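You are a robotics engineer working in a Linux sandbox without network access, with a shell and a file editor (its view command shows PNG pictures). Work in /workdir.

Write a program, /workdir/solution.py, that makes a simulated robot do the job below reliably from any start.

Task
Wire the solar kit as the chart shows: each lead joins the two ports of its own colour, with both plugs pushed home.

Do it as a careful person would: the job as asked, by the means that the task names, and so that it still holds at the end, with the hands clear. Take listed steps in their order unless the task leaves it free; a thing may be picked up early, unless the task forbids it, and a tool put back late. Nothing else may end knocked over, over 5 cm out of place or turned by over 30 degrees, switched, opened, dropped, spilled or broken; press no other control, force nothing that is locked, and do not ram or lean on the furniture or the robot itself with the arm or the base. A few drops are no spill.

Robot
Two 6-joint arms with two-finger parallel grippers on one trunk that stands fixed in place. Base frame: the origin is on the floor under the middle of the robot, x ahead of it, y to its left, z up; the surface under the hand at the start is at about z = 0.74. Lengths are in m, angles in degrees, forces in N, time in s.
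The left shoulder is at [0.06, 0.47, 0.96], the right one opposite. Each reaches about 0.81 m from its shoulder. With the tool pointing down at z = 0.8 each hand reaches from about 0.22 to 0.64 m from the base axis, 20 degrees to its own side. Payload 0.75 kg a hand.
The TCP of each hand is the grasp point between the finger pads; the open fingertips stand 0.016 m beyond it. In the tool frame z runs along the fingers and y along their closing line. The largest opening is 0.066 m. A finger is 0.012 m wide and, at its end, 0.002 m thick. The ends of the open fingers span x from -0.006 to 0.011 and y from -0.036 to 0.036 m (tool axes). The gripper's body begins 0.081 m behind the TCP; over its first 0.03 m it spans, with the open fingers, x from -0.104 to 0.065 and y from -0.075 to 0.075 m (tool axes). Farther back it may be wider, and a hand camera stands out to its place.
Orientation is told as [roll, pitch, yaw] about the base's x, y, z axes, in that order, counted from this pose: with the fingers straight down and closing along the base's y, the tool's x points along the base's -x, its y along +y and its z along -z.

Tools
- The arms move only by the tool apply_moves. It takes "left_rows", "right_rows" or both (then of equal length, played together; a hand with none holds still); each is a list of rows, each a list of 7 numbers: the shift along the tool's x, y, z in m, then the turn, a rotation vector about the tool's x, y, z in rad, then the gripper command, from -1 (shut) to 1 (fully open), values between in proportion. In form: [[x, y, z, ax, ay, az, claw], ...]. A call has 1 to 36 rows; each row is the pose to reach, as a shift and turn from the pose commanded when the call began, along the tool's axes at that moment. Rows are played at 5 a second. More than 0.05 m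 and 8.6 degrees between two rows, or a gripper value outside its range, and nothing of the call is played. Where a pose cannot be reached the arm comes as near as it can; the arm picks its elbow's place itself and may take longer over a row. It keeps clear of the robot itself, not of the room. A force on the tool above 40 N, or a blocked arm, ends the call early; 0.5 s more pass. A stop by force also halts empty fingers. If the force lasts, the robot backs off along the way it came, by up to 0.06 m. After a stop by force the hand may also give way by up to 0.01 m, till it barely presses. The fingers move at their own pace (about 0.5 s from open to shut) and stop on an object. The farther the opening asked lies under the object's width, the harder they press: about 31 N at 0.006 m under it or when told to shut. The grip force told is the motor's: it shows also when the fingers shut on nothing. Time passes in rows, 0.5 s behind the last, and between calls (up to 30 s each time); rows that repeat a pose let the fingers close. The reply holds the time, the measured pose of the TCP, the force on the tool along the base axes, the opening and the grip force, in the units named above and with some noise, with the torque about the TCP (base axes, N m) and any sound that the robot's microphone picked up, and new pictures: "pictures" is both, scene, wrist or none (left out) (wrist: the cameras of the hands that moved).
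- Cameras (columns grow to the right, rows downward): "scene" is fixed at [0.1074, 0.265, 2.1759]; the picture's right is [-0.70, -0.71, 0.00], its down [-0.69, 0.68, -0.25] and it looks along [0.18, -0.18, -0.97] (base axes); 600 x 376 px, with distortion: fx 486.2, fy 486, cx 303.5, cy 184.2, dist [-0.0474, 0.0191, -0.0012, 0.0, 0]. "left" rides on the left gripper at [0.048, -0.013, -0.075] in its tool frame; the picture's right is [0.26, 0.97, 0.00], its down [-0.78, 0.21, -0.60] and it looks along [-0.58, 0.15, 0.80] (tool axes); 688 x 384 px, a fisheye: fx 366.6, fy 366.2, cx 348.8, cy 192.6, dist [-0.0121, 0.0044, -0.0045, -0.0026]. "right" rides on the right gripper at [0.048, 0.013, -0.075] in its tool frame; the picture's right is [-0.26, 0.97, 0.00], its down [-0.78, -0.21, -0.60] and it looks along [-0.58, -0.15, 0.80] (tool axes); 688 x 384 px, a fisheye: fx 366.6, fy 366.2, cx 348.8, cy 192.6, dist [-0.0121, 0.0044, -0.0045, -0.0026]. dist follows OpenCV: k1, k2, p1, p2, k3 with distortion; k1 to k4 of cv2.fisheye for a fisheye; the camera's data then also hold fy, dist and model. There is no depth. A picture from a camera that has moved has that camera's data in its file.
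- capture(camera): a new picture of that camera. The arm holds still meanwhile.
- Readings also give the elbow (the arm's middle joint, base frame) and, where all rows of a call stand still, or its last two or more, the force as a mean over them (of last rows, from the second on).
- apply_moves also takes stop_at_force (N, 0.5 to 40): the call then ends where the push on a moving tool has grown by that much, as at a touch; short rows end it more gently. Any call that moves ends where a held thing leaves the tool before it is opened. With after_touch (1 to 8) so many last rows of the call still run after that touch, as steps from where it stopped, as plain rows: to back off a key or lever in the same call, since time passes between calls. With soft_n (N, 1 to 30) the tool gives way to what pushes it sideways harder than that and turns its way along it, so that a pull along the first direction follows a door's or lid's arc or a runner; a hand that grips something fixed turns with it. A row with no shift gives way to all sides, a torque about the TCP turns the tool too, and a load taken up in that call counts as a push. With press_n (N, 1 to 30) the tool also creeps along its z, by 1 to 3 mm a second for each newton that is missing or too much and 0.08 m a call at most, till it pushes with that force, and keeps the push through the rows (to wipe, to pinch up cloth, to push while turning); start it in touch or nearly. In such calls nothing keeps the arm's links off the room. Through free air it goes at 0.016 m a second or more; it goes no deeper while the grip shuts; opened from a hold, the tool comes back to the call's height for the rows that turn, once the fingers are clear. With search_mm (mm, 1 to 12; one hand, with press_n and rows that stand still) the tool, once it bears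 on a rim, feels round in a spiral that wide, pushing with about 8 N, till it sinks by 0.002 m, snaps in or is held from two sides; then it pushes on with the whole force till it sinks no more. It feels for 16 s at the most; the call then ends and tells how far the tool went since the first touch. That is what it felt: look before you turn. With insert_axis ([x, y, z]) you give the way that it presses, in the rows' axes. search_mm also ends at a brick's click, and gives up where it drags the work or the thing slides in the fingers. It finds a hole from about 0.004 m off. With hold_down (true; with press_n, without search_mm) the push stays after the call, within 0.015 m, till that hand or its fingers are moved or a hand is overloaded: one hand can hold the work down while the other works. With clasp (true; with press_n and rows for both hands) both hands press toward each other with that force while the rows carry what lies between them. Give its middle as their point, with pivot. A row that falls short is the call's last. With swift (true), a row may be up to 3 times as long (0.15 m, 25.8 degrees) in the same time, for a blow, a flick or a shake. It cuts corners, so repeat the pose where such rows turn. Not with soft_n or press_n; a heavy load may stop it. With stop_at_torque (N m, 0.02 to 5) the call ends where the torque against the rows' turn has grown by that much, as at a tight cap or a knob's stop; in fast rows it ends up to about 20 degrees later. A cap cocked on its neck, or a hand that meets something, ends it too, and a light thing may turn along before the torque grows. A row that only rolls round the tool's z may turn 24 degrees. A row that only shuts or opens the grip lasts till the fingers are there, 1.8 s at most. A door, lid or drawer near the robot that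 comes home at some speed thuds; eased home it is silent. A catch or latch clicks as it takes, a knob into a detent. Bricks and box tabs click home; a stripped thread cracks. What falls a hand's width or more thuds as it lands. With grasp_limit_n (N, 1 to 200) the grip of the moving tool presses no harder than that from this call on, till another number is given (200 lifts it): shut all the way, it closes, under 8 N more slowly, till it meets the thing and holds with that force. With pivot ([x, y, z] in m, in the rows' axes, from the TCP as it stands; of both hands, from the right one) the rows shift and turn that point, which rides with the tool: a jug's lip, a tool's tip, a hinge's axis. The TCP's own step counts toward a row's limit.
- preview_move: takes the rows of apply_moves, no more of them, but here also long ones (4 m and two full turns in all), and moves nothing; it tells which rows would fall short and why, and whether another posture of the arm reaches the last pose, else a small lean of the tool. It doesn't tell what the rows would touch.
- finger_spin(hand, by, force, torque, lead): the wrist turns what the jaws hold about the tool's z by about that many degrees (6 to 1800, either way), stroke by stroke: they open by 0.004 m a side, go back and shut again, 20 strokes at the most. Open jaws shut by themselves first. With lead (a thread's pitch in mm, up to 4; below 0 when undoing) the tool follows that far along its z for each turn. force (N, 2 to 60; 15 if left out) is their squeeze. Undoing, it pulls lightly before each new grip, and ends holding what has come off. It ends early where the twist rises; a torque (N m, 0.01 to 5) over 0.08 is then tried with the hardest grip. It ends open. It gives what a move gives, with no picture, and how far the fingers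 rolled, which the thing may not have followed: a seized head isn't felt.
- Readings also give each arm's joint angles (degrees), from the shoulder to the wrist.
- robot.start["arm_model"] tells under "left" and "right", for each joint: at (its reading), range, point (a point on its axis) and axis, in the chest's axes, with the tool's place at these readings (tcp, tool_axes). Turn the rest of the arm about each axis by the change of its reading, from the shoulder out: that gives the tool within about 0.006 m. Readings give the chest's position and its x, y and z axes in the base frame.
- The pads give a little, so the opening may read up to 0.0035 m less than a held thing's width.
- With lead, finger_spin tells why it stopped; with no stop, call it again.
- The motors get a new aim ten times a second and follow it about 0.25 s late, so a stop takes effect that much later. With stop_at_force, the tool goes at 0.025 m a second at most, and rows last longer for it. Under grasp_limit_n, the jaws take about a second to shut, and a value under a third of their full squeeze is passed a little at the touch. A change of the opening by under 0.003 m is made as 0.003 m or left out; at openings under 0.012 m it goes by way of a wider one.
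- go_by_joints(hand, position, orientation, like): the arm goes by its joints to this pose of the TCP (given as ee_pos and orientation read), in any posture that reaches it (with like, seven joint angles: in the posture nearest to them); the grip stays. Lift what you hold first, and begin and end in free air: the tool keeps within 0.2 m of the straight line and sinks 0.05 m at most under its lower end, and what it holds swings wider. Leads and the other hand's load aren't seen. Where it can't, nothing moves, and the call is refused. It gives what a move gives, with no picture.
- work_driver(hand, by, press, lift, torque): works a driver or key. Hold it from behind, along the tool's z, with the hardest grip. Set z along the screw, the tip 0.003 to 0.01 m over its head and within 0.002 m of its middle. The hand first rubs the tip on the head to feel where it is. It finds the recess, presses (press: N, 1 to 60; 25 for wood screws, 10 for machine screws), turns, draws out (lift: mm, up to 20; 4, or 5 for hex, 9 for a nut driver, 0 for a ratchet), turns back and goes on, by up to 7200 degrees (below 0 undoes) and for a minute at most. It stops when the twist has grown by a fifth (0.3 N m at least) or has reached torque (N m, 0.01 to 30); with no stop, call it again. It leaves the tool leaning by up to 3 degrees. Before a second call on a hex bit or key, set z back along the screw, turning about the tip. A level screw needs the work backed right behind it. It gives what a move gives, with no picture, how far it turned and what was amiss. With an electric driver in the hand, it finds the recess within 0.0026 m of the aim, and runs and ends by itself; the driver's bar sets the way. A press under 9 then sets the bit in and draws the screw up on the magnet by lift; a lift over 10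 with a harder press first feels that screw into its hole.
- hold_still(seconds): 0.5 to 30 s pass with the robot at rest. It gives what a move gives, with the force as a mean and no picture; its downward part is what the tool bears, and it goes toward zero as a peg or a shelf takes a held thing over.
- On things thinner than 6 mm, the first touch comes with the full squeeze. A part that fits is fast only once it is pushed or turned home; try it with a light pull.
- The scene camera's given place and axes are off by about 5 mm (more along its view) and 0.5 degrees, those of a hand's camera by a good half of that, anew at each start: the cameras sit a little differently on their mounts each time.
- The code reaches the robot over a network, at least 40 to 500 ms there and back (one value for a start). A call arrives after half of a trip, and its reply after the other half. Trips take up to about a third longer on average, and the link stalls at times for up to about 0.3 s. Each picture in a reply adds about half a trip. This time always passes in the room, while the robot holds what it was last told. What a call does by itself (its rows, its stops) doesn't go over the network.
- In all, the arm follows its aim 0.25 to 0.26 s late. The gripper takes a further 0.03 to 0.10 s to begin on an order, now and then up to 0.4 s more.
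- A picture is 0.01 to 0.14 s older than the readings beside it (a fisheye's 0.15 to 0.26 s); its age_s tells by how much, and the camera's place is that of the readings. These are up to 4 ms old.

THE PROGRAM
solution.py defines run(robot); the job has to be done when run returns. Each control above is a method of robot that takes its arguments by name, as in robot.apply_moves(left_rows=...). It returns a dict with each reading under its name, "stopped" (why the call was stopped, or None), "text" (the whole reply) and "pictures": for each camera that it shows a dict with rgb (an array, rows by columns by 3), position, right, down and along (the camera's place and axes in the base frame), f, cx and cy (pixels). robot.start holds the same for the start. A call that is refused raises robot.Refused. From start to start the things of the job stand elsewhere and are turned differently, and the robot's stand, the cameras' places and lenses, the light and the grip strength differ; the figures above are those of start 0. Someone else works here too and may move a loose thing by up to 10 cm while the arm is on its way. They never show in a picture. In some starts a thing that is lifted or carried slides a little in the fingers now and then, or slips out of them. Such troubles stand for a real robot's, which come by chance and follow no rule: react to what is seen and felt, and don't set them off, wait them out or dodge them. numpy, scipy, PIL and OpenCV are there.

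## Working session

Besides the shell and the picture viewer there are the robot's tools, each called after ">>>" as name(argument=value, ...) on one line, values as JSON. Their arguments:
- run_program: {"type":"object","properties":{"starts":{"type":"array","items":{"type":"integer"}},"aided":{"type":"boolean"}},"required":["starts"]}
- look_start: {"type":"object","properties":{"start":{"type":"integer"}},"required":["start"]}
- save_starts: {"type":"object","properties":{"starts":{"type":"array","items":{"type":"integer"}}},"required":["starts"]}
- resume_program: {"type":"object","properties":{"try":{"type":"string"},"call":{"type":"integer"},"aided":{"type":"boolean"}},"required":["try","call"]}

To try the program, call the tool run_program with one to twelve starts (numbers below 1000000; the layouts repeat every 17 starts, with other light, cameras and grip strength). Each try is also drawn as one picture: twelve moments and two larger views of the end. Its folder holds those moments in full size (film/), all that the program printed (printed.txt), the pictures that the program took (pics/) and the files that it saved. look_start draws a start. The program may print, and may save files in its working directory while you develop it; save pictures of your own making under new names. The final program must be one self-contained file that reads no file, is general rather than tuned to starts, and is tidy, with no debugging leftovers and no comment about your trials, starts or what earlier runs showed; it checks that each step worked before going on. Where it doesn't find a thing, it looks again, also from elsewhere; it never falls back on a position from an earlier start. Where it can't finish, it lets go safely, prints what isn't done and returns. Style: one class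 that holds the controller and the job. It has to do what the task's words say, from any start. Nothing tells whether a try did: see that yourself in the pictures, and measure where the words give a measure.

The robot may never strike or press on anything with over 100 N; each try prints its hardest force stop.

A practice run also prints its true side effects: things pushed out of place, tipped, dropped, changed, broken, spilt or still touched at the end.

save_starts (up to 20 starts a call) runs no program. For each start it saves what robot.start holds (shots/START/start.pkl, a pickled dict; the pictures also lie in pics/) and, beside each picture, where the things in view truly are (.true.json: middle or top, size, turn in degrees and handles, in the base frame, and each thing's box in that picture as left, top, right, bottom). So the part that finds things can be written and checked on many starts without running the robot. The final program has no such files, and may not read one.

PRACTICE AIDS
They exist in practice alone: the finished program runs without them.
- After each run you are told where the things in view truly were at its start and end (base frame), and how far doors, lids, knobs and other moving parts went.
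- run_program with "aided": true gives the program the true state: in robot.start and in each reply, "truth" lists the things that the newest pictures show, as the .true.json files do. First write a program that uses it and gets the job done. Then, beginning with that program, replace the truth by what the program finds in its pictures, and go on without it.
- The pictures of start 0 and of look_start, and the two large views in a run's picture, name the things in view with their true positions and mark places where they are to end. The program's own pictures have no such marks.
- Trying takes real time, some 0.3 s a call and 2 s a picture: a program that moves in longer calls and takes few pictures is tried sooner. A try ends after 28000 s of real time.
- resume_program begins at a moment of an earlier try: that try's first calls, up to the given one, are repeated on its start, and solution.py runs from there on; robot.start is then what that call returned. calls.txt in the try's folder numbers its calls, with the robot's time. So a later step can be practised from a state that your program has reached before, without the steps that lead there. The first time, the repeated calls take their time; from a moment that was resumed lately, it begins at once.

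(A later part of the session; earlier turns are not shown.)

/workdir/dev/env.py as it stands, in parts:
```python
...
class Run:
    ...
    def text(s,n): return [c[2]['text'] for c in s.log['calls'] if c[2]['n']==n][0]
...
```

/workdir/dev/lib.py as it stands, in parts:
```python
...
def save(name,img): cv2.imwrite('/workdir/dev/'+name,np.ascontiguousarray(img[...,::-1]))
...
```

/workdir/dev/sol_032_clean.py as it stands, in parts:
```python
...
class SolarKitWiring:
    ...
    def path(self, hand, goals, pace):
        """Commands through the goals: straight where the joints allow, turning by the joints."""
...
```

>>> run_program(starts=[200,201,202,203,204,205,206,207,208,209,210,211])

```text
start 200: the program ran to its end; ended at 1676 s after 921 calls; force stops 1, the hardest at 40 N; side effects: none; picture: runs/032_start200/film.png
truly, at the start (base frame, m): yellow lead middle [0.314, 0.197, 0.743]; yellow plug middle [0.421, 0.268, 0.747], turned -70.0 degrees; yellow plug middle [0.441, 0.212, 0.747], turned -70.0 degrees; red lead middle [0.355, -0.081, 0.743]; red plug middle [0.48, -0.109, 0.747], turned -116.0 degrees; red plug middle [0.454, -0.163, 0.747], turned -116.0 degrees; white lead middle [0.289, 0.051, 0.744]; white plug middle [0.416, 0.059, 0.747], turned -103.0 degrees; white plug middle [0.409, -0.001, 0.747], turned -100.0 degrees; orange lead middle [0.358, -0.354, 0.743]; orange plug middle [0.485, -0.341, 0.747], turned -98.0 degrees; orange plug middle [0.477, -0.4, 0.747], turned -98.0 degrees; green lead middle [0.301, 0.305, 0.743]; green plug middle [0.401, 0.387, 0.747], turned -64.0 degrees; green plug middle [0.427, 0.333, 0.747], turned -64.0 degrees; blue lead middle [0.284, -0.316, 0.744]
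truly, at the end (base frame, m): yellow lead middle [0.417, 0.246, 0.763]; yellow plug middle [0.52, 0.385, 0.782], turned -90.0 degrees; yellow plug middle [0.52, 0.108, 0.782], turned -90.0 degrees; red lead middle [0.405, 0.175, 0.759]; red plug middle [0.52, 0.277, 0.782], turned -90.0 degrees; red plug middle [0.52, 0.072, 0.782], turned -89.0 degrees; white lead middle [0.407, 0.096, 0.765]; white plug middle [0.52, 0.185, 0.782], turned 167.0 degrees; white plug middle [0.52, 0.036, 0.782], turned 139.0 degrees; orange lead middle [0.402, -0.086, 0.759]; orange plug middle [0.52, 0.0, 0.782], turned -90.0 degrees; orange plug middle [0.52, -0.175, 0.782], turned -90.0 degrees; green lead middle [0.407, -0.145, 0.759]; green plug middle [0.52, -0.036, 0.782], turned -89.0 degrees; green plug middle [0.52, -0.255, 0.782], turned -90.0 degrees; blue lead middle [0.437, -0.205, 0.765]
the white cord is not where it was
the left hand was stopped on its way
All leads are wired.

start 201: the program ran to its end; ended at 1879 s after 1071 calls; force stops 0; side effects: none; picture: runs/032_start201/film.png
truly, at the start (base frame, m): yellow lead middle [0.328, 0.305, 0.744]; yellow plug middle [0.455, 0.305, 0.747], turned -109.0 degrees; yellow plug middle [0.443, 0.24, 0.747], turned -105.0 degrees; red lead middle [0.35, -0.115, 0.743]; red plug middle [0.475, -0.086, 0.747], turned -91.0 degrees; red plug middle [0.474, -0.146, 0.747], turned -91.0 degrees; white lead middle [0.338, 0.008, 0.743]; white plug middle [0.463, 0.038, 0.747], turned -90.0 degrees; white plug middle [0.463, -0.022, 0.747], turned -90.0 degrees; orange lead middle [0.349, -0.406, 0.743]; orange plug middle [0.476, -0.39, 0.747], turned -96.0 degrees; orange plug middle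 [0.47, -0.449, 0.747], turned -96.0 degrees; green lead middle [0.348, 0.328, 0.745]; green plug middle [0.443, 0.416, 0.747], turned -64.0 degrees; green plug middle [0.47, 0.364, 0.747], turned -61.0 degrees; blue lead middle [0.279, -0.213, 0.743]
truly, at the end (base frame, m): yellow lead middle [0.418, 0.244, 0.764]; yellow plug middle [0.52, 0.385, 0.782], turned -90.0 degrees; yellow plug middle [0.519, 0.108, 0.783], turned -89.0 degrees; red lead middle [0.405, 0.173, 0.76]; red plug middle [0.519, 0.277, 0.782], turned -89.0 degrees; red plug middle [0.52, 0.072, 0.782], turned -90.0 degrees; white plug middle [0.52, 0.185, 0.782], turned -90.0 degrees; white plug middle [0.52, 0.036, 0.782], turned -89.0 degrees; orange lead middle [0.402, -0.084, 0.758]; orange plug middle [0.52, -0.001, 0.782], turned -88.0 degrees; orange plug middle [0.52, -0.175, 0.782], turned -91.0 degrees; green lead middle [0.434, -0.155, 0.758]; green plug middle [0.519, -0.036, 0.781], turned -89.0 degrees; blue lead middle [0.415, -0.206, 0.76]; blue plug middle [0.52, -0.072, 0.782], turned -91.0 degrees; blue plug middle [0.52, -0.337, 0.782], turned -90.0 degrees
the fingers did not get the yellow cord alone
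All leads are wired.

start 202: the program ran to its end; ended at 1575 s after 817 calls; force stops 0; side effects: none; picture: runs/032_start202/film.png
truly, at the start (base frame, m): yellow lead middle [0.35, 0.287, 0.743]; yellow plug middle [0.479, 0.286, 0.747], turned -104.0 degrees; yellow plug middle [0.464, 0.227, 0.747], turned -104.0 degrees; red lead middle [0.303, -0.079, 0.744]; red plug middle [0.426, -0.114, 0.747], turned -118.0 degrees; red plug middle [0.397, -0.165, 0.747], turned -120.0 degrees; white lead middle [0.321, -0.008, 0.743]; white plug middle [0.435, 0.052, 0.747], turned -76.0 degrees; white plug middle [0.449, -0.006, 0.747], turned -77.0 degrees; orange lead middle [0.363, -0.49, 0.743]; orange plug middle [0.454, -0.4, 0.747], turned -59.0 degrees; orange plug middle [0.485, -0.451, 0.747], turned -59.0 degrees; green lead middle [0.309, 0.424, 0.743]; green plug middle [0.432, 0.385, 0.747], turned -121.0 degrees; green plug middle [0.401, 0.334, 0.747], turned -121.0 degrees; blue lead middle [0.356, -0.276, 0.743]
truly, at the end (base frame, m): yellow lead middle [0.417, 0.246, 0.763]; yellow plug middle [0.52, 0.385, 0.782], turned -90.0 degrees; yellow plug middle [0.52, 0.108, 0.782], turned -90.0 degrees; red lead middle [0.405, 0.176, 0.76]; red plug middle [0.52, 0.277, 0.782], turned -90.0 degrees; red plug middle [0.52, 0.072, 0.782], turned -90.0 degrees; white lead middle [0.4, 0.112, 0.759]; white plug middle [0.52, 0.185, 0.782], turned -90.0 degrees; white plug middle [0.52, 0.036, 0.782], turned -90.0 degrees; orange lead middle [0.402, -0.089, 0.759]; orange plug middle [0.52, 0.0, 0.782], turned -90.0 degrees; orange plug middle [0.52, -0.175, 0.782], turned -90.0 degrees; green lead middle [0.407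, -0.146, 0.759]; green plug middle [0.52, -0.036, 0.782], turned -90.0 degrees; green plug middle [0.52, -0.255, 0.782], turned -90.0 degrees; blue lead middle [0.414, -0.204, 0.761]
All leads are wired.

start 203: the program ran to its end; ended at 1785 s after 964 calls; force stops 0; side effects: none; picture: runs/032_start203/film.png
truly, at the start (base frame, m): yellow lead middle [0.349, 0.181, 0.744]; yellow plug middle [0.456, 0.263, 0.747], turned -65.0 degrees; yellow plug middle [0.468, 0.203, 0.747], turned -63.0 degrees; red lead middle [0.356, -0.133, 0.743]; red plug middle [0.474, -0.083, 0.747], turned -81.0 degrees; red plug middle [0.484, -0.142, 0.747], turned -81.0 degrees; white lead middle [0.339, 0.022, 0.743]; white plug middle [0.465, 0.05, 0.747], turned -91.0 degrees; white plug middle [0.464, -0.01, 0.747], turned -91.0 degrees; orange lead middle [0.336, -0.424, 0.743]; orange plug middle [0.457, -0.383, 0.747], turned -85.0 degrees; orange plug middle [0.462, -0.443, 0.747], turned -85.0 degrees; green lead middle [0.293, 0.389, 0.743]; green plug middle [0.416, 0.43, 0.747], turned -85.0 degrees; green plug middle [0.421, 0.37, 0.747], turned -85.0 degrees; blue lead middle [0.264, -0.269, 0.743]
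truly, at the end (base frame, m): yellow lead middle [0.416, 0.246, 0.762]; yellow plug middle [0.519, 0.385, 0.782], turned -89.0 degrees; yellow plug middle [0.52, 0.108, 0.782], turned -90.0 degrees; red lead middle [0.405, 0.176, 0.761]; red plug middle [0.52, 0.277, 0.782], turned -90.0 degrees; red plug middle [0.52, 0.072, 0.782], turned -89.0 degrees; white lead middle [0.4, 0.111, 0.759]; white plug middle [0.52, 0.185, 0.782], turned -89.0 degrees; white plug middle [0.52, 0.036, 0.782], turned -89.0 degrees; orange lead middle [0.404, -0.08, 0.756]; orange plug middle [0.52, 0.0, 0.782], turned -90.0 degrees; orange plug middle [0.52, -0.175, 0.781], turned -90.0 degrees; green lead middle [0.407, -0.151, 0.759]; green plug middle [0.52, -0.036, 0.782], turned -89.0 degrees; green plug middle [0.52, -0.255, 0.782], turned -90.0 degrees; blue lead middle [0.415, -0.206, 0.761]
the fingers did not get the green cord alone
All leads are wired.

start 204: the program ran to its end; ended at 1374 s after 854 calls; force stops 1, the hardest at 40 N; side effects: none; picture: runs/032_start204/film.png
truly, at the start (base frame, m): yellow lead middle [0.363, 0.186, 0.743]; yellow plug middle [0.457, 0.273, 0.747], turned -61.0 degrees; yellow plug middle [0.486, 0.22, 0.747], turned -61.0 degrees; red lead middle [0.307, -0.151, 0.745]; red plug middle [0.422, -0.128, 0.747], turned -94.0 degrees; red plug middle [0.44, -0.184, 0.747], turned -94.0 degrees; white lead middle [0.336, -0.07, 0.744]; white plug middle [0.453, -0.015, 0.747], turned -77.0 degrees; white plug middle [0.464, -0.073, 0.747], turned -79.0 degrees; orange lead middle [0.27, -0.407, 0.743]; orange plug middle [0.39, -0.361, 0.747], turned -82.0 degrees; orange plug middle [0.398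, -0.421, 0.747], turned -82.0 degrees; green lead middle [0.305, 0.423, 0.743]; green plug middle [0.432, 0.409, 0.747], turned -110.0 degrees; green plug middle [0.412, 0.353, 0.747], turned -110.0 degrees; blue lead middle [0.292, -0.232, 0.743]
truly, at the end (base frame, m): yellow lead middle [0.417, 0.247, 0.763]; yellow plug middle [0.52, 0.385, 0.782], turned -90.0 degrees; yellow plug middle [0.52, 0.108, 0.782], turned -90.0 degrees; red lead middle [0.405, 0.177, 0.76]; red plug middle [0.52, 0.277, 0.782], turned -90.0 degrees; red plug middle [0.52, 0.072, 0.782], turned -90.0 degrees; white lead middle [0.4, 0.112, 0.759]; white plug middle [0.52, 0.185, 0.782], turned -90.0 degrees; white plug middle [0.52, 0.036, 0.782], turned -89.0 degrees; orange lead middle [0.43, -0.102, 0.76]; orange plug middle [0.52, -0.175, 0.782], turned -90.0 degrees; orange plug middle [0.52, 0.0, 0.782], turned -90.0 degrees; green lead middle [0.406, -0.146, 0.759]; green plug middle [0.519, -0.036, 0.781], turned -89.0 degrees; green plug middle [0.52, -0.255, 0.782], turned -90.0 degrees; blue lead middle [0.443, -0.177, 0.768]
the fingers did not get the white cord alone
All leads are wired.

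start 205: the program ran to its end; ended at 1673 s after 866 calls; force stops 3, the hardest at 40 N; side effects: none; picture: runs/032_start205/film.png
truly, at the start (base frame, m): yellow lead middle [0.327, 0.25, 0.743]; yellow plug middle [0.455, 0.249, 0.747], turned -104.0 degrees; yellow plug middle [0.44, 0.19, 0.747], turned -104.0 degrees; red lead middle [0.323, -0.188, 0.743]; red plug middle [0.412, -0.097, 0.747], turned -57.0 degrees; red plug middle [0.444, -0.147, 0.747], turned -57.0 degrees; white lead middle [0.362, 0.045, 0.746]; white plug middle [0.486, 0.023, 0.747], turned -113.0 degrees; white plug middle [0.463, -0.033, 0.747], turned -113.0 degrees; orange lead middle [0.294, -0.375, 0.743]; orange plug middle [0.421, -0.37, 0.747], turned -98.0 degrees; orange plug middle [0.411, -0.429, 0.747], turned -102.0 degrees; green lead middle [0.341, 0.4, 0.743]; green plug middle [0.469, 0.414, 0.747], turned -97.0 degrees; green plug middle [0.461, 0.354, 0.747], turned -97.0 degrees; blue lead middle [0.267, -0.282, 0.744]
truly, at the end (base frame, m): yellow lead middle [0.416, 0.246, 0.765]; yellow plug middle [0.52, 0.385, 0.782], turned -90.0 degrees; yellow plug middle [0.52, 0.108, 0.782], turned -90.0 degrees; red lead middle [0.404, 0.174, 0.761]; red plug middle [0.519, 0.277, 0.782], turned -89.0 degrees; red plug middle [0.52, 0.072, 0.782], turned -89.0 degrees; white lead middle [0.4, 0.113, 0.761]; white plug middle [0.52, 0.185, 0.782], turned -90.0 degrees; white plug middle [0.52, 0.036, 0.782], turned -90.0 degrees; orange lead middle [0.402, -0.089, 0.759]; orange plug middle [0.52, 0.0, 0.782], turned -91.0 degrees; orange plug middle [0.52, -0.175, 0.782], turned -90.0 degrees; green lead middle [0.406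, -0.145, 0.76]; green plug middle [0.52, -0.036, 0.782], turned -89.0 degrees; green plug middle [0.52, -0.255, 0.782], turned -90.0 degrees; blue lead middle [0.415, -0.202, 0.761]
the left hand was stopped on its way
the yellow plug sits badly in the fingers
All leads are wired.

start 206: the program ran to its end; ended at 1339 s after 820 calls; force stops 2, the hardest at 40 N; side effects: none; picture: runs/032_start206/film.png
truly, at the start (base frame, m): yellow lead middle [0.34, 0.295, 0.744]; yellow plug middle [0.463, 0.278, 0.747], turned -108.0 degrees; yellow plug middle [0.449, 0.222, 0.747], turned -112.0 degrees; red lead middle [0.306, -0.159, 0.744]; red plug middle [0.429, -0.122, 0.747], turned -86.0 degrees; red plug middle [0.433, -0.182, 0.747], turned -86.0 degrees; white lead middle [0.348, -0.022, 0.743]; white plug middle [0.447, 0.049, 0.747], turned -67.0 degrees; white plug middle [0.461, 0.037, 0.747], turned -54.0 degrees; orange lead middle [0.305, -0.33, 0.743]; orange plug middle [0.431, -0.355, 0.747], turned -115.0 degrees; orange plug middle [0.406, -0.41, 0.747], turned -115.0 degrees; green lead middle [0.367, 0.384, 0.744]; green plug middle [0.492, 0.423, 0.747], turned -87.0 degrees; green plug middle [0.493, 0.363, 0.747], turned -89.0 degrees; blue lead middle [0.345, -0.208, 0.743]
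truly, at the end (base frame, m): yellow lead middle [0.417, 0.247, 0.763]; yellow plug middle [0.52, 0.385, 0.782], turned -90.0 degrees; yellow plug middle [0.52, 0.108, 0.782], turned -90.0 degrees; red lead middle [0.405, 0.173, 0.76]; red plug middle [0.52, 0.277, 0.782], turned -90.0 degrees; red plug middle [0.52, 0.072, 0.782], turned -90.0 degrees; white lead middle [0.4, 0.113, 0.759]; white plug middle [0.52, 0.185, 0.782], turned -90.0 degrees; white plug middle [0.52, 0.036, 0.782], turned -90.0 degrees; orange lead middle [0.402, -0.083, 0.759]; orange plug middle [0.52, 0.0, 0.782], turned -90.0 degrees; orange plug middle [0.52, -0.175, 0.782], turned -90.0 degrees; green lead middle [0.406, -0.147, 0.76]; green plug middle [0.519, -0.036, 0.781], turned -88.0 degrees; green plug middle [0.52, -0.255, 0.782], turned -90.0 degrees; blue lead middle [0.414, -0.203, 0.761]
All leads are wired.

start 207: the program ran to its end; ended at 1501 s after 865 calls; force stops 1, the hardest at 40 N; side effects: none; picture: runs/032_start207/film.png
truly, at the start (base frame, m): yellow lead middle [0.313, 0.209, 0.744]; yellow plug middle [0.406, 0.295, 0.747], turned -60.0 degrees; yellow plug middle [0.437, 0.245, 0.747], turned -65.0 degrees; red lead middle [0.364, -0.097, 0.744]; red plug middle [0.485, -0.072, 0.747], turned -94.0 degrees; red plug middle [0.492, -0.128, 0.747], turned -91.0 degrees; white lead middle [0.351, -0.022, 0.744]; white plug middle [0.461, 0.046, 0.747], turned -71.0 degrees; white plug middle [0.479, -0.011, 0.747], turned -72.0 degrees; orange lead middle [0.345, -0.381, 0.744]; orange plug middle [0.474, -0.388, 0.747], turned -107.0 degrees; orange plug middle [0.455, -0.445, 0.747], turned -107.0 degrees;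 green lead middle [0.31, 0.336, 0.743]; green plug middle [0.417, 0.407, 0.747], turned -70.0 degrees; green plug middle [0.438, 0.351, 0.747], turned -70.0 degrees; blue lead middle [0.351, -0.31, 0.744]
truly, at the end (base frame, m): yellow lead middle [0.416, 0.247, 0.764]; yellow plug middle [0.52, 0.385, 0.782], turned -90.0 degrees; yellow plug middle [0.52, 0.108, 0.782], turned -90.0 degrees; red lead middle [0.409, 0.178, 0.764]; red plug middle [0.52, 0.277, 0.782], turned -90.0 degrees; red plug middle [0.52, 0.072, 0.782], turned 39.0 degrees; white lead middle [0.4, 0.104, 0.76]; white plug middle [0.52, 0.185, 0.782], turned -90.0 degrees; white plug middle [0.52, 0.036, 0.782], turned -90.0 degrees; orange lead middle [0.402, -0.086, 0.759]; orange plug middle [0.52, 0.0, 0.782], turned -90.0 degrees; orange plug middle [0.52, -0.174, 0.782], turned -91.0 degrees; green lead middle [0.406, -0.146, 0.759]; green plug middle [0.519, -0.036, 0.781], turned -88.0 degrees; green plug middle [0.52, -0.255, 0.782], turned -91.0 degrees; blue lead middle [0.414, -0.204, 0.761]
All leads are wired.

start 208: the program ran to its end; ended at 1285 s after 838 calls; force stops 0; side effects: none; picture: runs/032_start208/film.png
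truly, at the start (base frame, m): yellow lead middle [0.309, 0.317, 0.743]; yellow plug middle [0.431, 0.279, 0.747], turned -121.0 degrees; yellow plug middle [0.4, 0.226, 0.747], turned -117.0 degrees; red lead middle [0.306, -0.133, 0.743]; red plug middle [0.433, -0.111, 0.747], turned -93.0 degrees; red plug middle [0.429, -0.171, 0.747], turned -93.0 degrees; white lead middle [0.364, -0.045, 0.743]; white plug middle [0.487, -0.007, 0.747], turned -86.0 degrees; white plug middle [0.491, -0.067, 0.747], turned -86.0 degrees; orange lead middle [0.309, -0.296, 0.744]; orange plug middle [0.421, -0.358, 0.747], turned -128.0 degrees; orange plug middle [0.388, -0.393, 0.747], turned -129.0 degrees; green lead middle [0.324, 0.32, 0.745]; green plug middle [0.423, 0.402, 0.747], turned -63.0 degrees; green plug middle [0.453, 0.344, 0.747], turned -68.0 degrees; blue lead middle [0.344, -0.265, 0.743]
truly, at the end (base frame, m): yellow lead middle [0.417, 0.246, 0.763]; yellow plug middle [0.52, 0.385, 0.782], turned -90.0 degrees; yellow plug middle [0.52, 0.108, 0.782], turned -90.0 degrees; red lead middle [0.405, 0.176, 0.76]; red plug middle [0.52, 0.277, 0.782], turned -90.0 degrees; red plug middle [0.52, 0.072, 0.782], turned -90.0 degrees; white lead middle [0.4, 0.107, 0.759]; white plug middle [0.52, 0.185, 0.782], turned -90.0 degrees; white plug middle [0.52, 0.036, 0.782], turned -90.0 degrees; orange lead middle [0.403, -0.085, 0.757]; orange plug middle [0.519, 0.0, 0.781], turned -88.0 degrees; orange plug middle [0.52, -0.175, 0.782], turned -90.0 degrees; green lead middle [0.406, -0.147, 0.759]; green plug middle [0.519, -0.037, 0.781], turned -88.0 degrees; green plug middle [0.52, -0.255, 0.782], turned -90.0 degrees; blue lead middle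 [0.414, -0.204, 0.761]
the right hand was stopped on its way
All leads are wired.

start 209: the program ran to its end; ended at 1403 s after 865 calls; force stops 0; side effects: none; picture: runs/032_start209/film.png
truly, at the start (base frame, m): yellow lead middle [0.297, 0.27, 0.744]; yellow plug middle [0.425, 0.283, 0.747], turned -97.0 degrees; yellow plug middle [0.417, 0.224, 0.747], turned -98.0 degrees; red lead middle [0.284, -0.059, 0.744]; red plug middle [0.421, -0.082, 0.747], turned -106.0 degrees; red plug middle [0.38, -0.124, 0.747], turned -108.0 degrees; white lead middle [0.339, -0.029, 0.743]; white plug middle [0.452, 0.028, 0.747], turned -75.0 degrees; white plug middle [0.466, -0.016, 0.747], turned -73.0 degrees; orange lead middle [0.313, -0.404, 0.743]; orange plug middle [0.429, -0.348, 0.747], turned -78.0 degrees; orange plug middle [0.441, -0.406, 0.747], turned -78.0 degrees; green lead middle [0.316, 0.352, 0.743]; green plug middle [0.414, 0.435, 0.747], turned -63.0 degrees; green plug middle [0.441, 0.381, 0.747], turned -63.0 degrees; blue lead middle [0.326, -0.294, 0.743]
truly, at the end (base frame, m): yellow lead middle [0.417, 0.247, 0.763]; yellow plug middle [0.52, 0.385, 0.782], turned -90.0 degrees; yellow plug middle [0.52, 0.108, 0.782], turned -89.0 degrees; red lead middle [0.405, 0.171, 0.761]; red plug middle [0.52, 0.277, 0.782], turned -90.0 degrees; red plug middle [0.52, 0.072, 0.782], turned -89.0 degrees; white lead middle [0.4, 0.112, 0.759]; white plug middle [0.52, 0.185, 0.782], turned -90.0 degrees; white plug middle [0.52, 0.036, 0.782], turned -90.0 degrees; orange lead middle [0.401, -0.085, 0.759]; orange plug middle [0.52, -0.001, 0.782], turned -88.0 degrees; orange plug middle [0.52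, -0.175, 0.782], turned -91.0 degrees; green lead middle [0.406, -0.148, 0.759]; green plug middle [0.519, -0.037, 0.781], turned -88.0 degrees; green plug middle [0.52, -0.255, 0.782], turned -90.0 degrees; blue lead middle [0.414, -0.204, 0.761]
the fingers did not get the red cord alone
All leads are wired.

start 210: the program ran to its end; ended at 1359 s after 884 calls; force stops 0; side effects: none; picture: runs/032_start210/film.png
truly, at the start (base frame, m): yellow lead middle [0.357, 0.308, 0.743]; yellow plug middle [0.486, 0.304, 0.747], turned -105.0 degrees; yellow plug middle [0.47, 0.246, 0.747], turned -105.0 degrees; red lead middle [0.343, -0.179, 0.743]; red plug middle [0.444, -0.099, 0.747], turned -65.0 degrees; red plug middle [0.469, -0.154, 0.747], turned -65.0 degrees; white lead middle [0.3, 0.018, 0.743]; white plug middle [0.427, 0.035, 0.747], turned -93.0 degrees; white plug middle [0.423, -0.024, 0.747], turned -97.0 degrees; orange lead middle [0.328, -0.415, 0.743]; orange plug middle [0.441, -0.353, 0.747], turned -75.0 degrees; orange plug middle [0.457, -0.411, 0.747], turned -75.0 degrees; green lead middle [0.317, 0.404, 0.743]; green plug middle [0.443, 0.431, 0.747], turned -91.0 degrees; green plug middle [0.442, 0.371, 0.747], turned -91.0 degrees; blue lead middle [0.295, -0.314, 0.743]
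truly, at the end (base frame, m): yellow lead middle [0.417, 0.247, 0.763]; yellow plug middle [0.52, 0.385, 0.782], turned -90.0 degrees; yellow plug middle [0.52, 0.108, 0.782], turned -90.0 degrees; red lead middle [0.405, 0.176, 0.76]; red plug middle [0.52, 0.277, 0.782], turned -89.0 degrees; red plug middle [0.52, 0.072, 0.782], turned -89.0 degrees; white lead middle [0.4, 0.112, 0.759]; white plug middle [0.52, 0.184, 0.782], turned -89.0 degrees; white plug middle [0.52, 0.036, 0.782], turned -90.0 degrees; orange lead middle [0.402, -0.089, 0.759]; orange plug middle [0.519, -0.001, 0.782], turned -88.0 degrees; orange plug middle [0.52, -0.175, 0.782], turned -90.0 degrees; green lead middle [0.407, -0.151, 0.76]; green plug middle [0.519, -0.037, 0.781], turned -88.0 degrees; green plug middle [0.52, -0.255, 0.782], turned -90.0 degrees; blue lead middle [0.414, -0.204, 0.762]
the fingers did not get the purple cord alone
the fingers did not get the green cord alone
the yellow plug sits badly in the fingers
the yellow plug sits badly in the fingers
All leads are wired.

start 211: the program ran to its end; ended at 1466 s after 940 calls; force stops 3, the hardest at 40 N; side effects: none; picture: runs/032_start211/film.png
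truly, at the start (base frame, m): yellow lead middle [0.291, 0.2, 0.744]; yellow plug middle [0.414, 0.254, 0.747], turned -71.0 degrees; yellow plug middle [0.411, 0.19, 0.747], turned -77.0 degrees; red lead middle [0.334, -0.183, 0.743]; red plug middle [0.437, -0.107, 0.747], turned -67.0 degrees; red plug middle [0.46, -0.162, 0.747], turned -67.0 degrees; white lead middle [0.288, -0.028, 0.743]; white plug middle [0.403, 0.03, 0.747], turned -77.0 degrees; white plug middle [0.417, -0.029, 0.747], turned -77.0 degrees; orange lead middle [0.338, -0.347, 0.744]; orange plug middle [0.471, -0.386, 0.747], turned -118.0 degrees; orange plug middle [0.422, -0.431, 0.747], turned -117.0 degrees; green lead middle [0.343, 0.261, 0.743]; green plug middle [0.431, 0.355, 0.747], turned -56.0 degrees; green plug middle [0.464, 0.305, 0.747], turned -56.0 degrees; blue lead middle [0.338, -0.295, 0.744]
truly, at the end (base frame, m): yellow lead middle [0.417, 0.245, 0.763]; yellow plug middle [0.52, 0.385, 0.782], turned -90.0 degrees; yellow plug middle [0.52, 0.108, 0.782], turned -89.0 degrees; red lead middle [0.405, 0.175, 0.76]; red plug middle [0.52, 0.277, 0.782], turned -89.0 degrees; red plug middle [0.519, 0.071, 0.782], turned -88.0 degrees; white lead middle [0.4, 0.112, 0.759]; white plug middle [0.52, 0.185, 0.781], turned -90.0 degrees; white plug middle [0.52, 0.036, 0.782], turned -90.0 degrees; orange lead middle [0.402, -0.086, 0.759]; orange plug middle [0.52, 0.0, 0.782], turned -91.0 degrees; orange plug middle [0.52, -0.175, 0.782], turned -90.0 degrees; green lead middle [0.407, -0.149, 0.759]; green plug middle [0.519, -0.036, 0.781], turned -89.0 degrees; green plug middle [0.52, -0.255, 0.782], turned -90.0 degrees; blue lead middle [0.414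, -0.204, 0.761]
the right hand was stopped on its way
the yellow plug sits badly in the fingers
All leads are wired.
```

```bash
cd /workdir && cat dev/ends.py; ls runs/032_start200 runs/032_start200/film
```

```text
import sys,glob
from PIL import Image
ims=[]
for r in sys.argv[1:]:
    f=sorted(glob.glob(f'runs/{r}/film/*.png'))[-1]
    im=Image.open(f).convert('RGB'); w,h=im.size
    s=w/600
    im=im.crop((int(220*s),int(40*s),int(520*s),int(310*s))).resize((600,540),Image.LANCZOS)
    ims.append(im)
W=3;H=(len(ims)+2)//3
o=Image.new('RGB',(600*W,540*H))
for i,im in enumerate(ims): o.paste(im,(600*(i%W),540*(i//W)))
o.save('dev/o.png')
runs/032_start200:
calls.txt
film
film.png
pics
printed.txt
solution.py

runs/032_start200/film:
00_0s.png
01_42s.png
02_108s.png
03_168s.png
04_285s.png
05_396s.png
06_613s.png
07_850s.png
08_1046s.png
09_1227s.png
10_1510s.png
11_1676s.png
```

View /workdir/runs/032_start200/film.png

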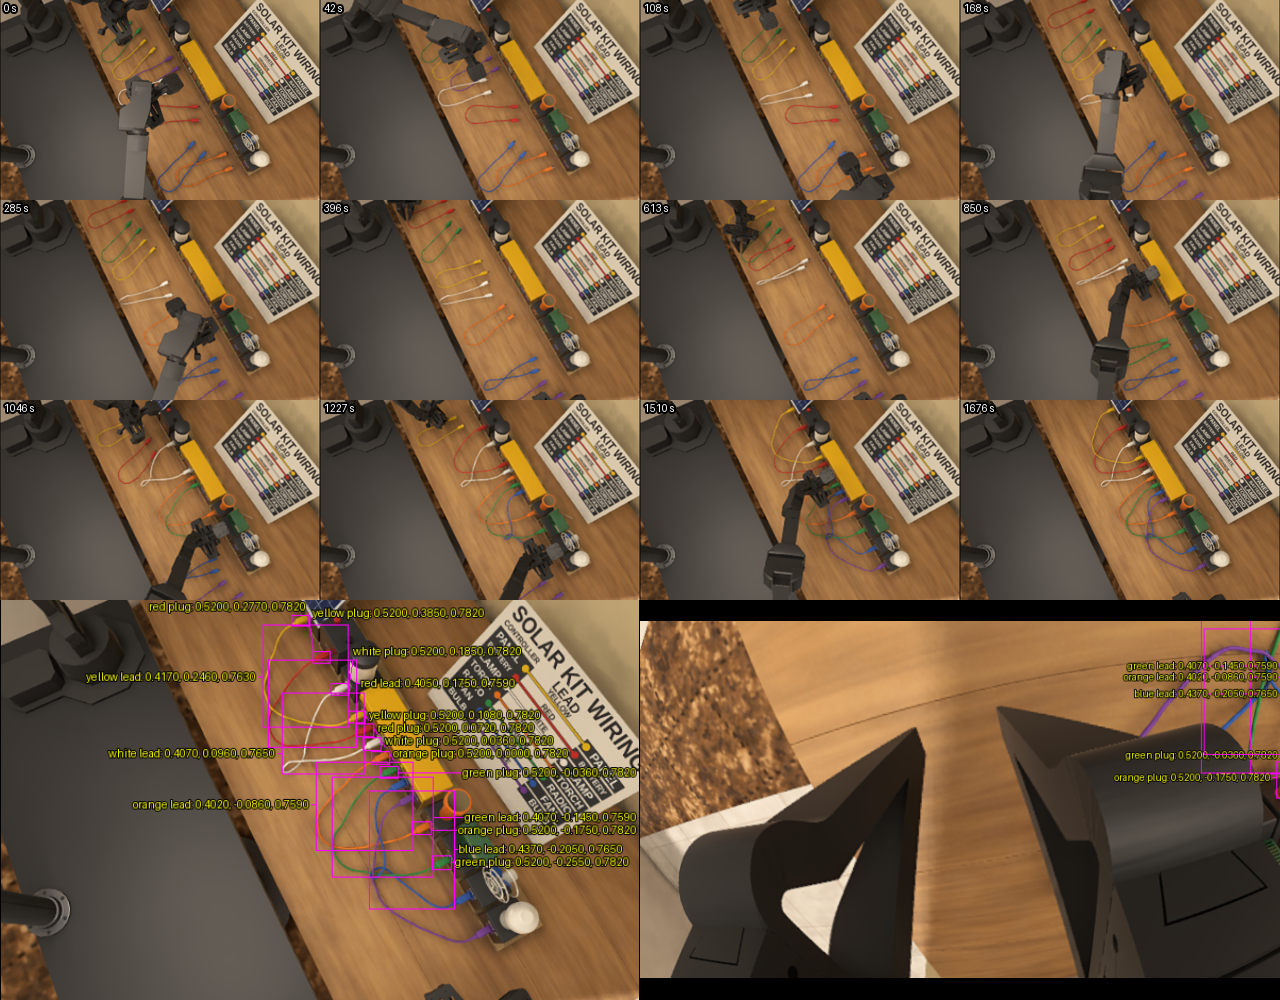

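```bash
cd /workdir && python dev/ends.py 032_start200 032_start201 032_start202 032_start203 032_start204 032_start205 && cp dev/o.png dev/o_a.png && python dev/ends.py 032_start206 032_start207 032_start208 032_start209 032_start210 032_start211 && cp dev/o.png dev/o_b.png; ls runs/032_start200/pics | tail -10; ls runs/032_start200/pics | wc -l; tail -5 runs/032_start200/calls.txt | cut -c1-250
```

```text
955_left.json
955_left.png
957_left.json
957_left.png
967_left.json
967_left.png
969_left.json
969_left.png
979_left.json
979_left.png
456
917 1667.7 s apply_moves
918 1669.5 s apply_moves
919 1669.9 s capture
920 1673.9 s apply_moves
921 1675.5 s apply_moves
```

View /workdir/dev/o_a.png

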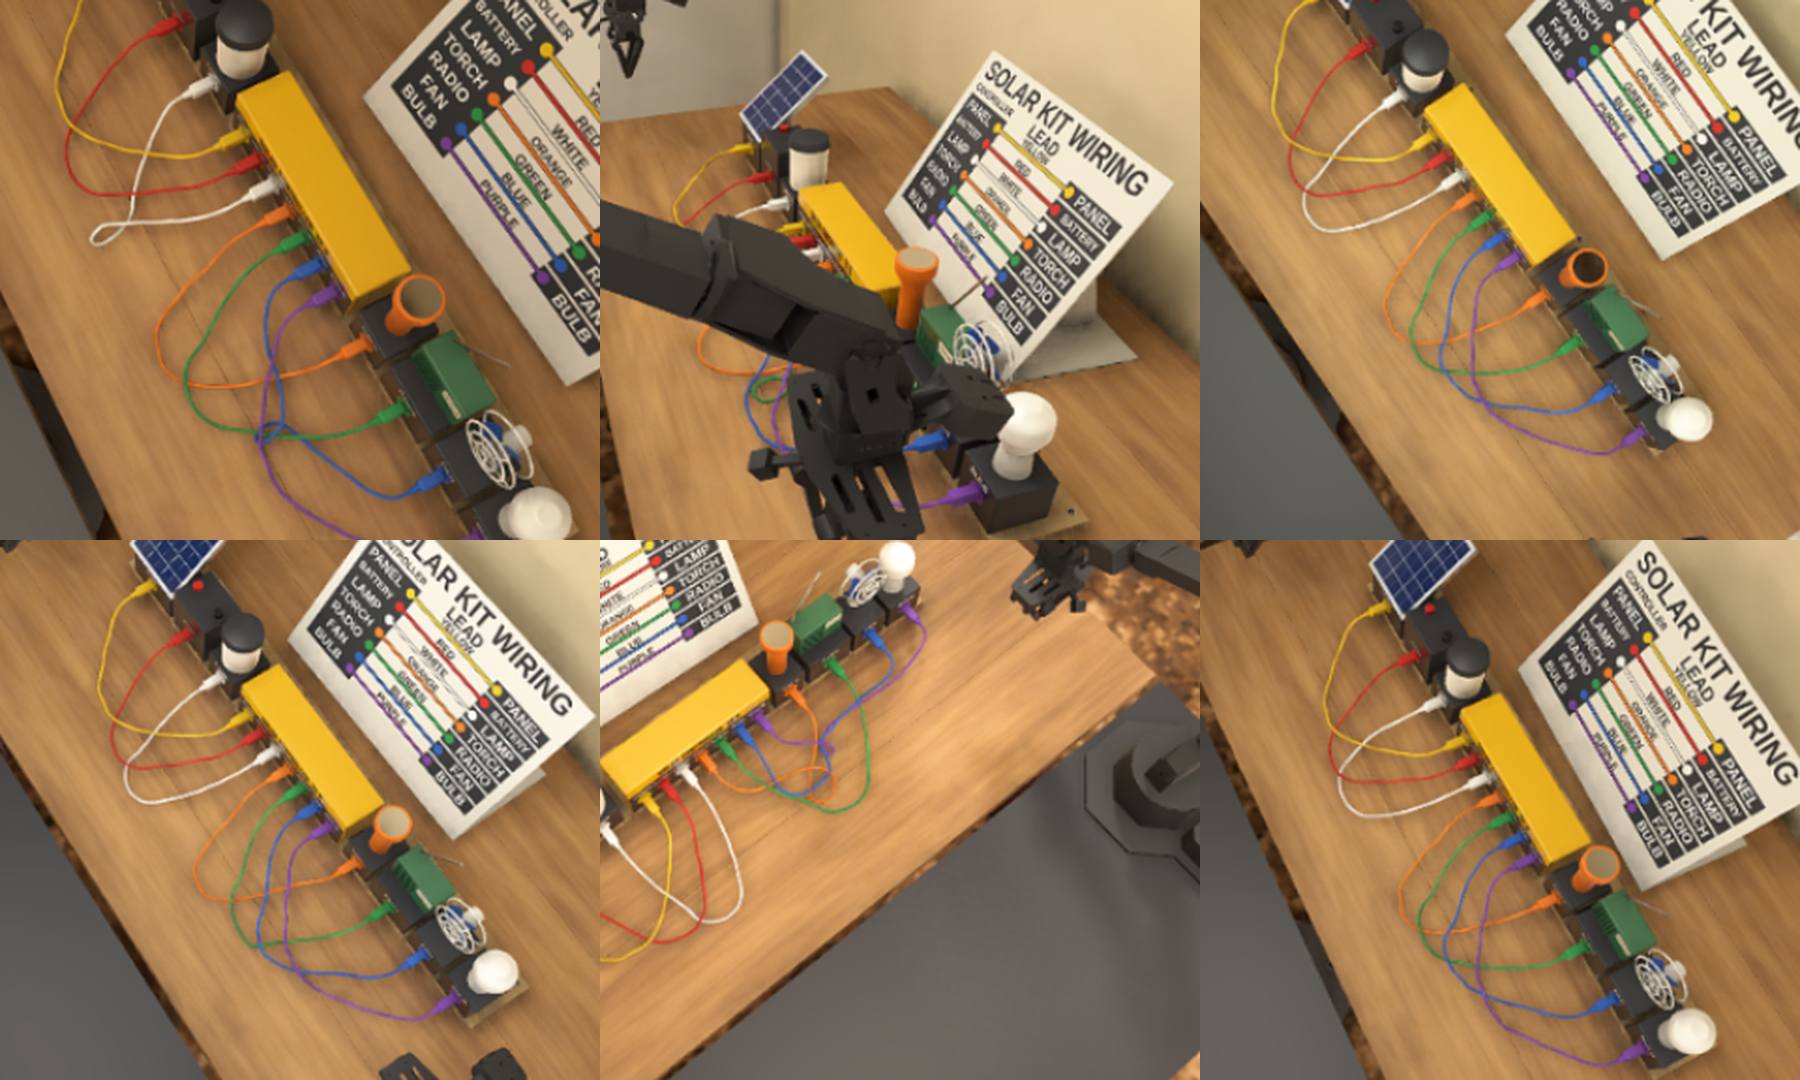

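View /workdir/dev/o_b.png

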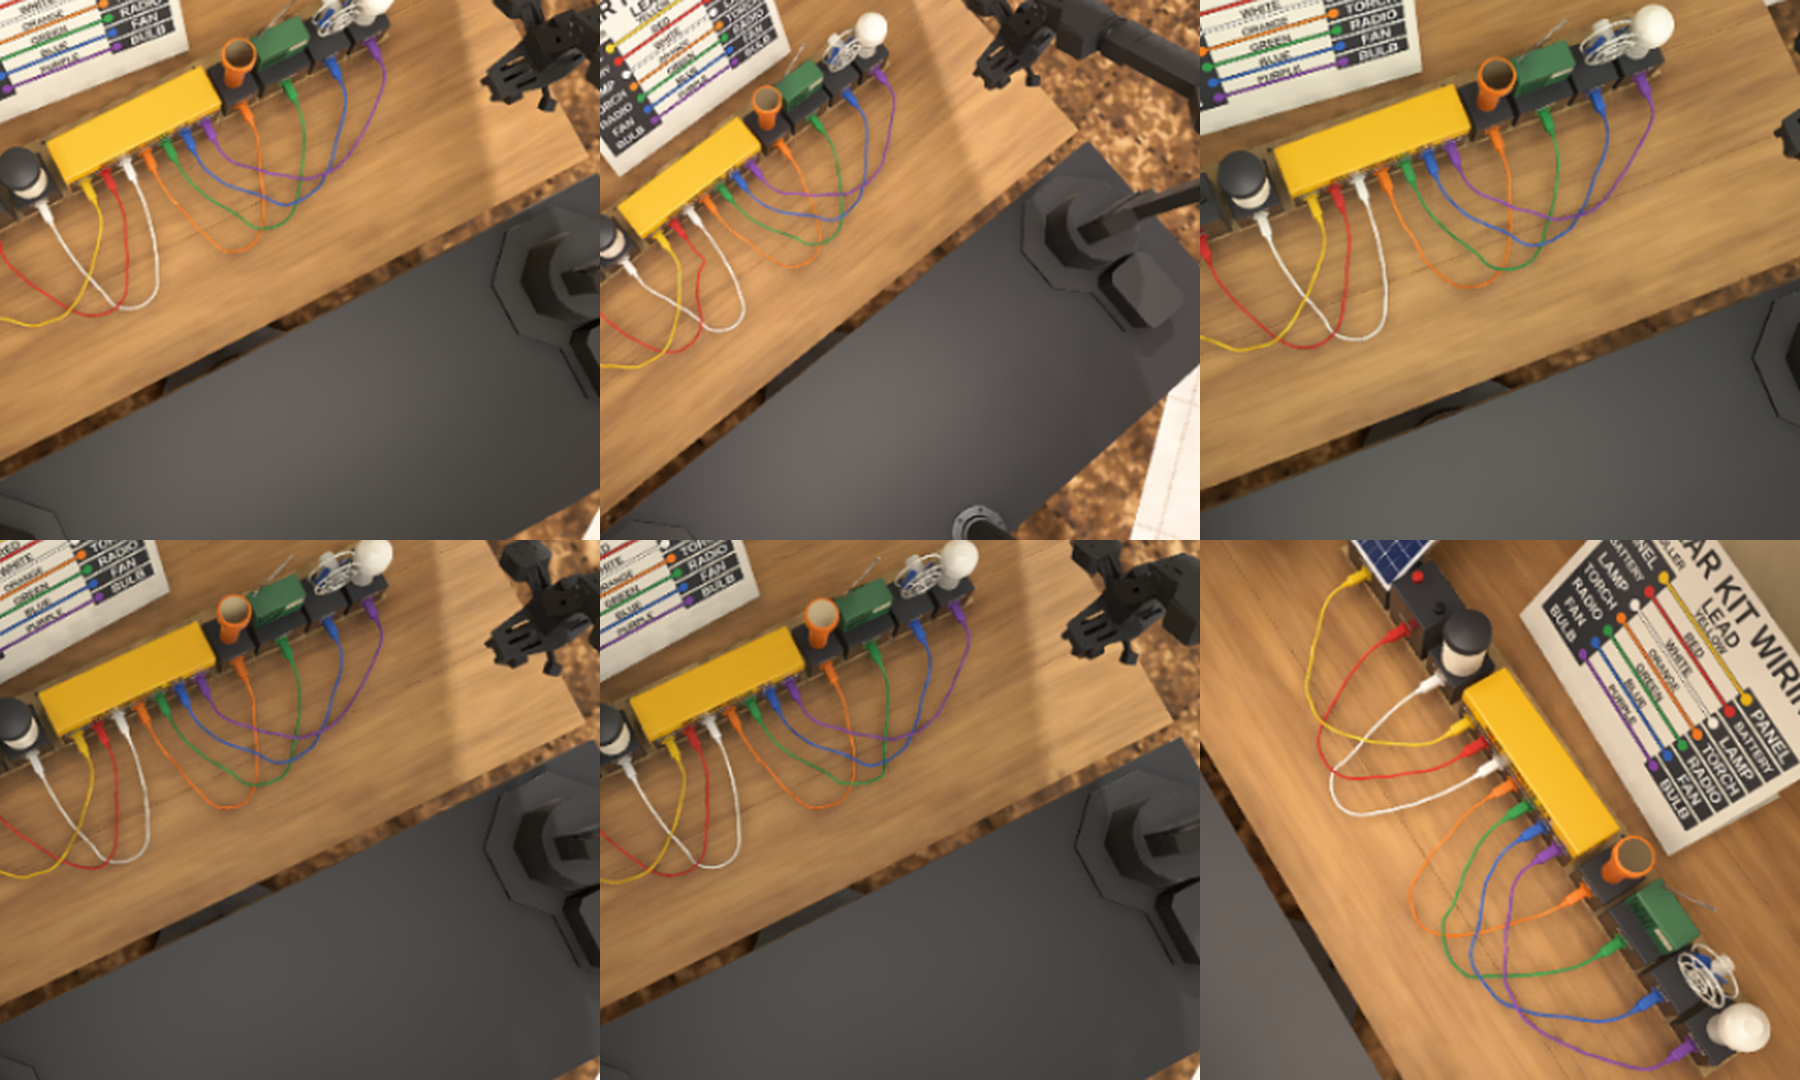

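```bash
cd /workdir && cat > dev/close.py <<'E'
import sys,glob,os
from PIL import Image, ImageDraw
rows=[]
for r in sys.argv[1:]:
    f=sorted(glob.glob(f'runs/{r}/pics/*.png'),key=lambda p:int(os.path.basename(p).split('_')[0]))[-28:]
    rows.append((r,[f[i] for i in (1,3,9,11)]))
W,H=330,200
o=Image.new('RGB',(4*W,H*len(rows)))
for j,(r,fs) in enumerate(rows):
    for i,f in enumerate(fs):
        im=Image.open(f).convert('RGB').crop((200,20,530,220))
        ImageDraw.Draw(im).text((2,2),r[-3:]+' '+os.path.basename(f),fill='yellow')
        o.paste(im,(i*W,j*H))
o.save('dev/o.png')
E
python dev/close.py 032_start20{0,1,2,3,4,5} && cp dev/o.png dev/o_a.png; python dev/close.py 032_start20{6,7,8,9} 032_start21{0,1} && cp dev/o.png dev/o_b.png
for s in 200 204 205 206 207 208 211; do echo == $s; grep -v -E "(apply_moves|capture)$" runs/032_start$s/calls.txt | head -8; done
```

```text
== 200
== 204
== 205
== 206
== 207
== 208
== 211
```

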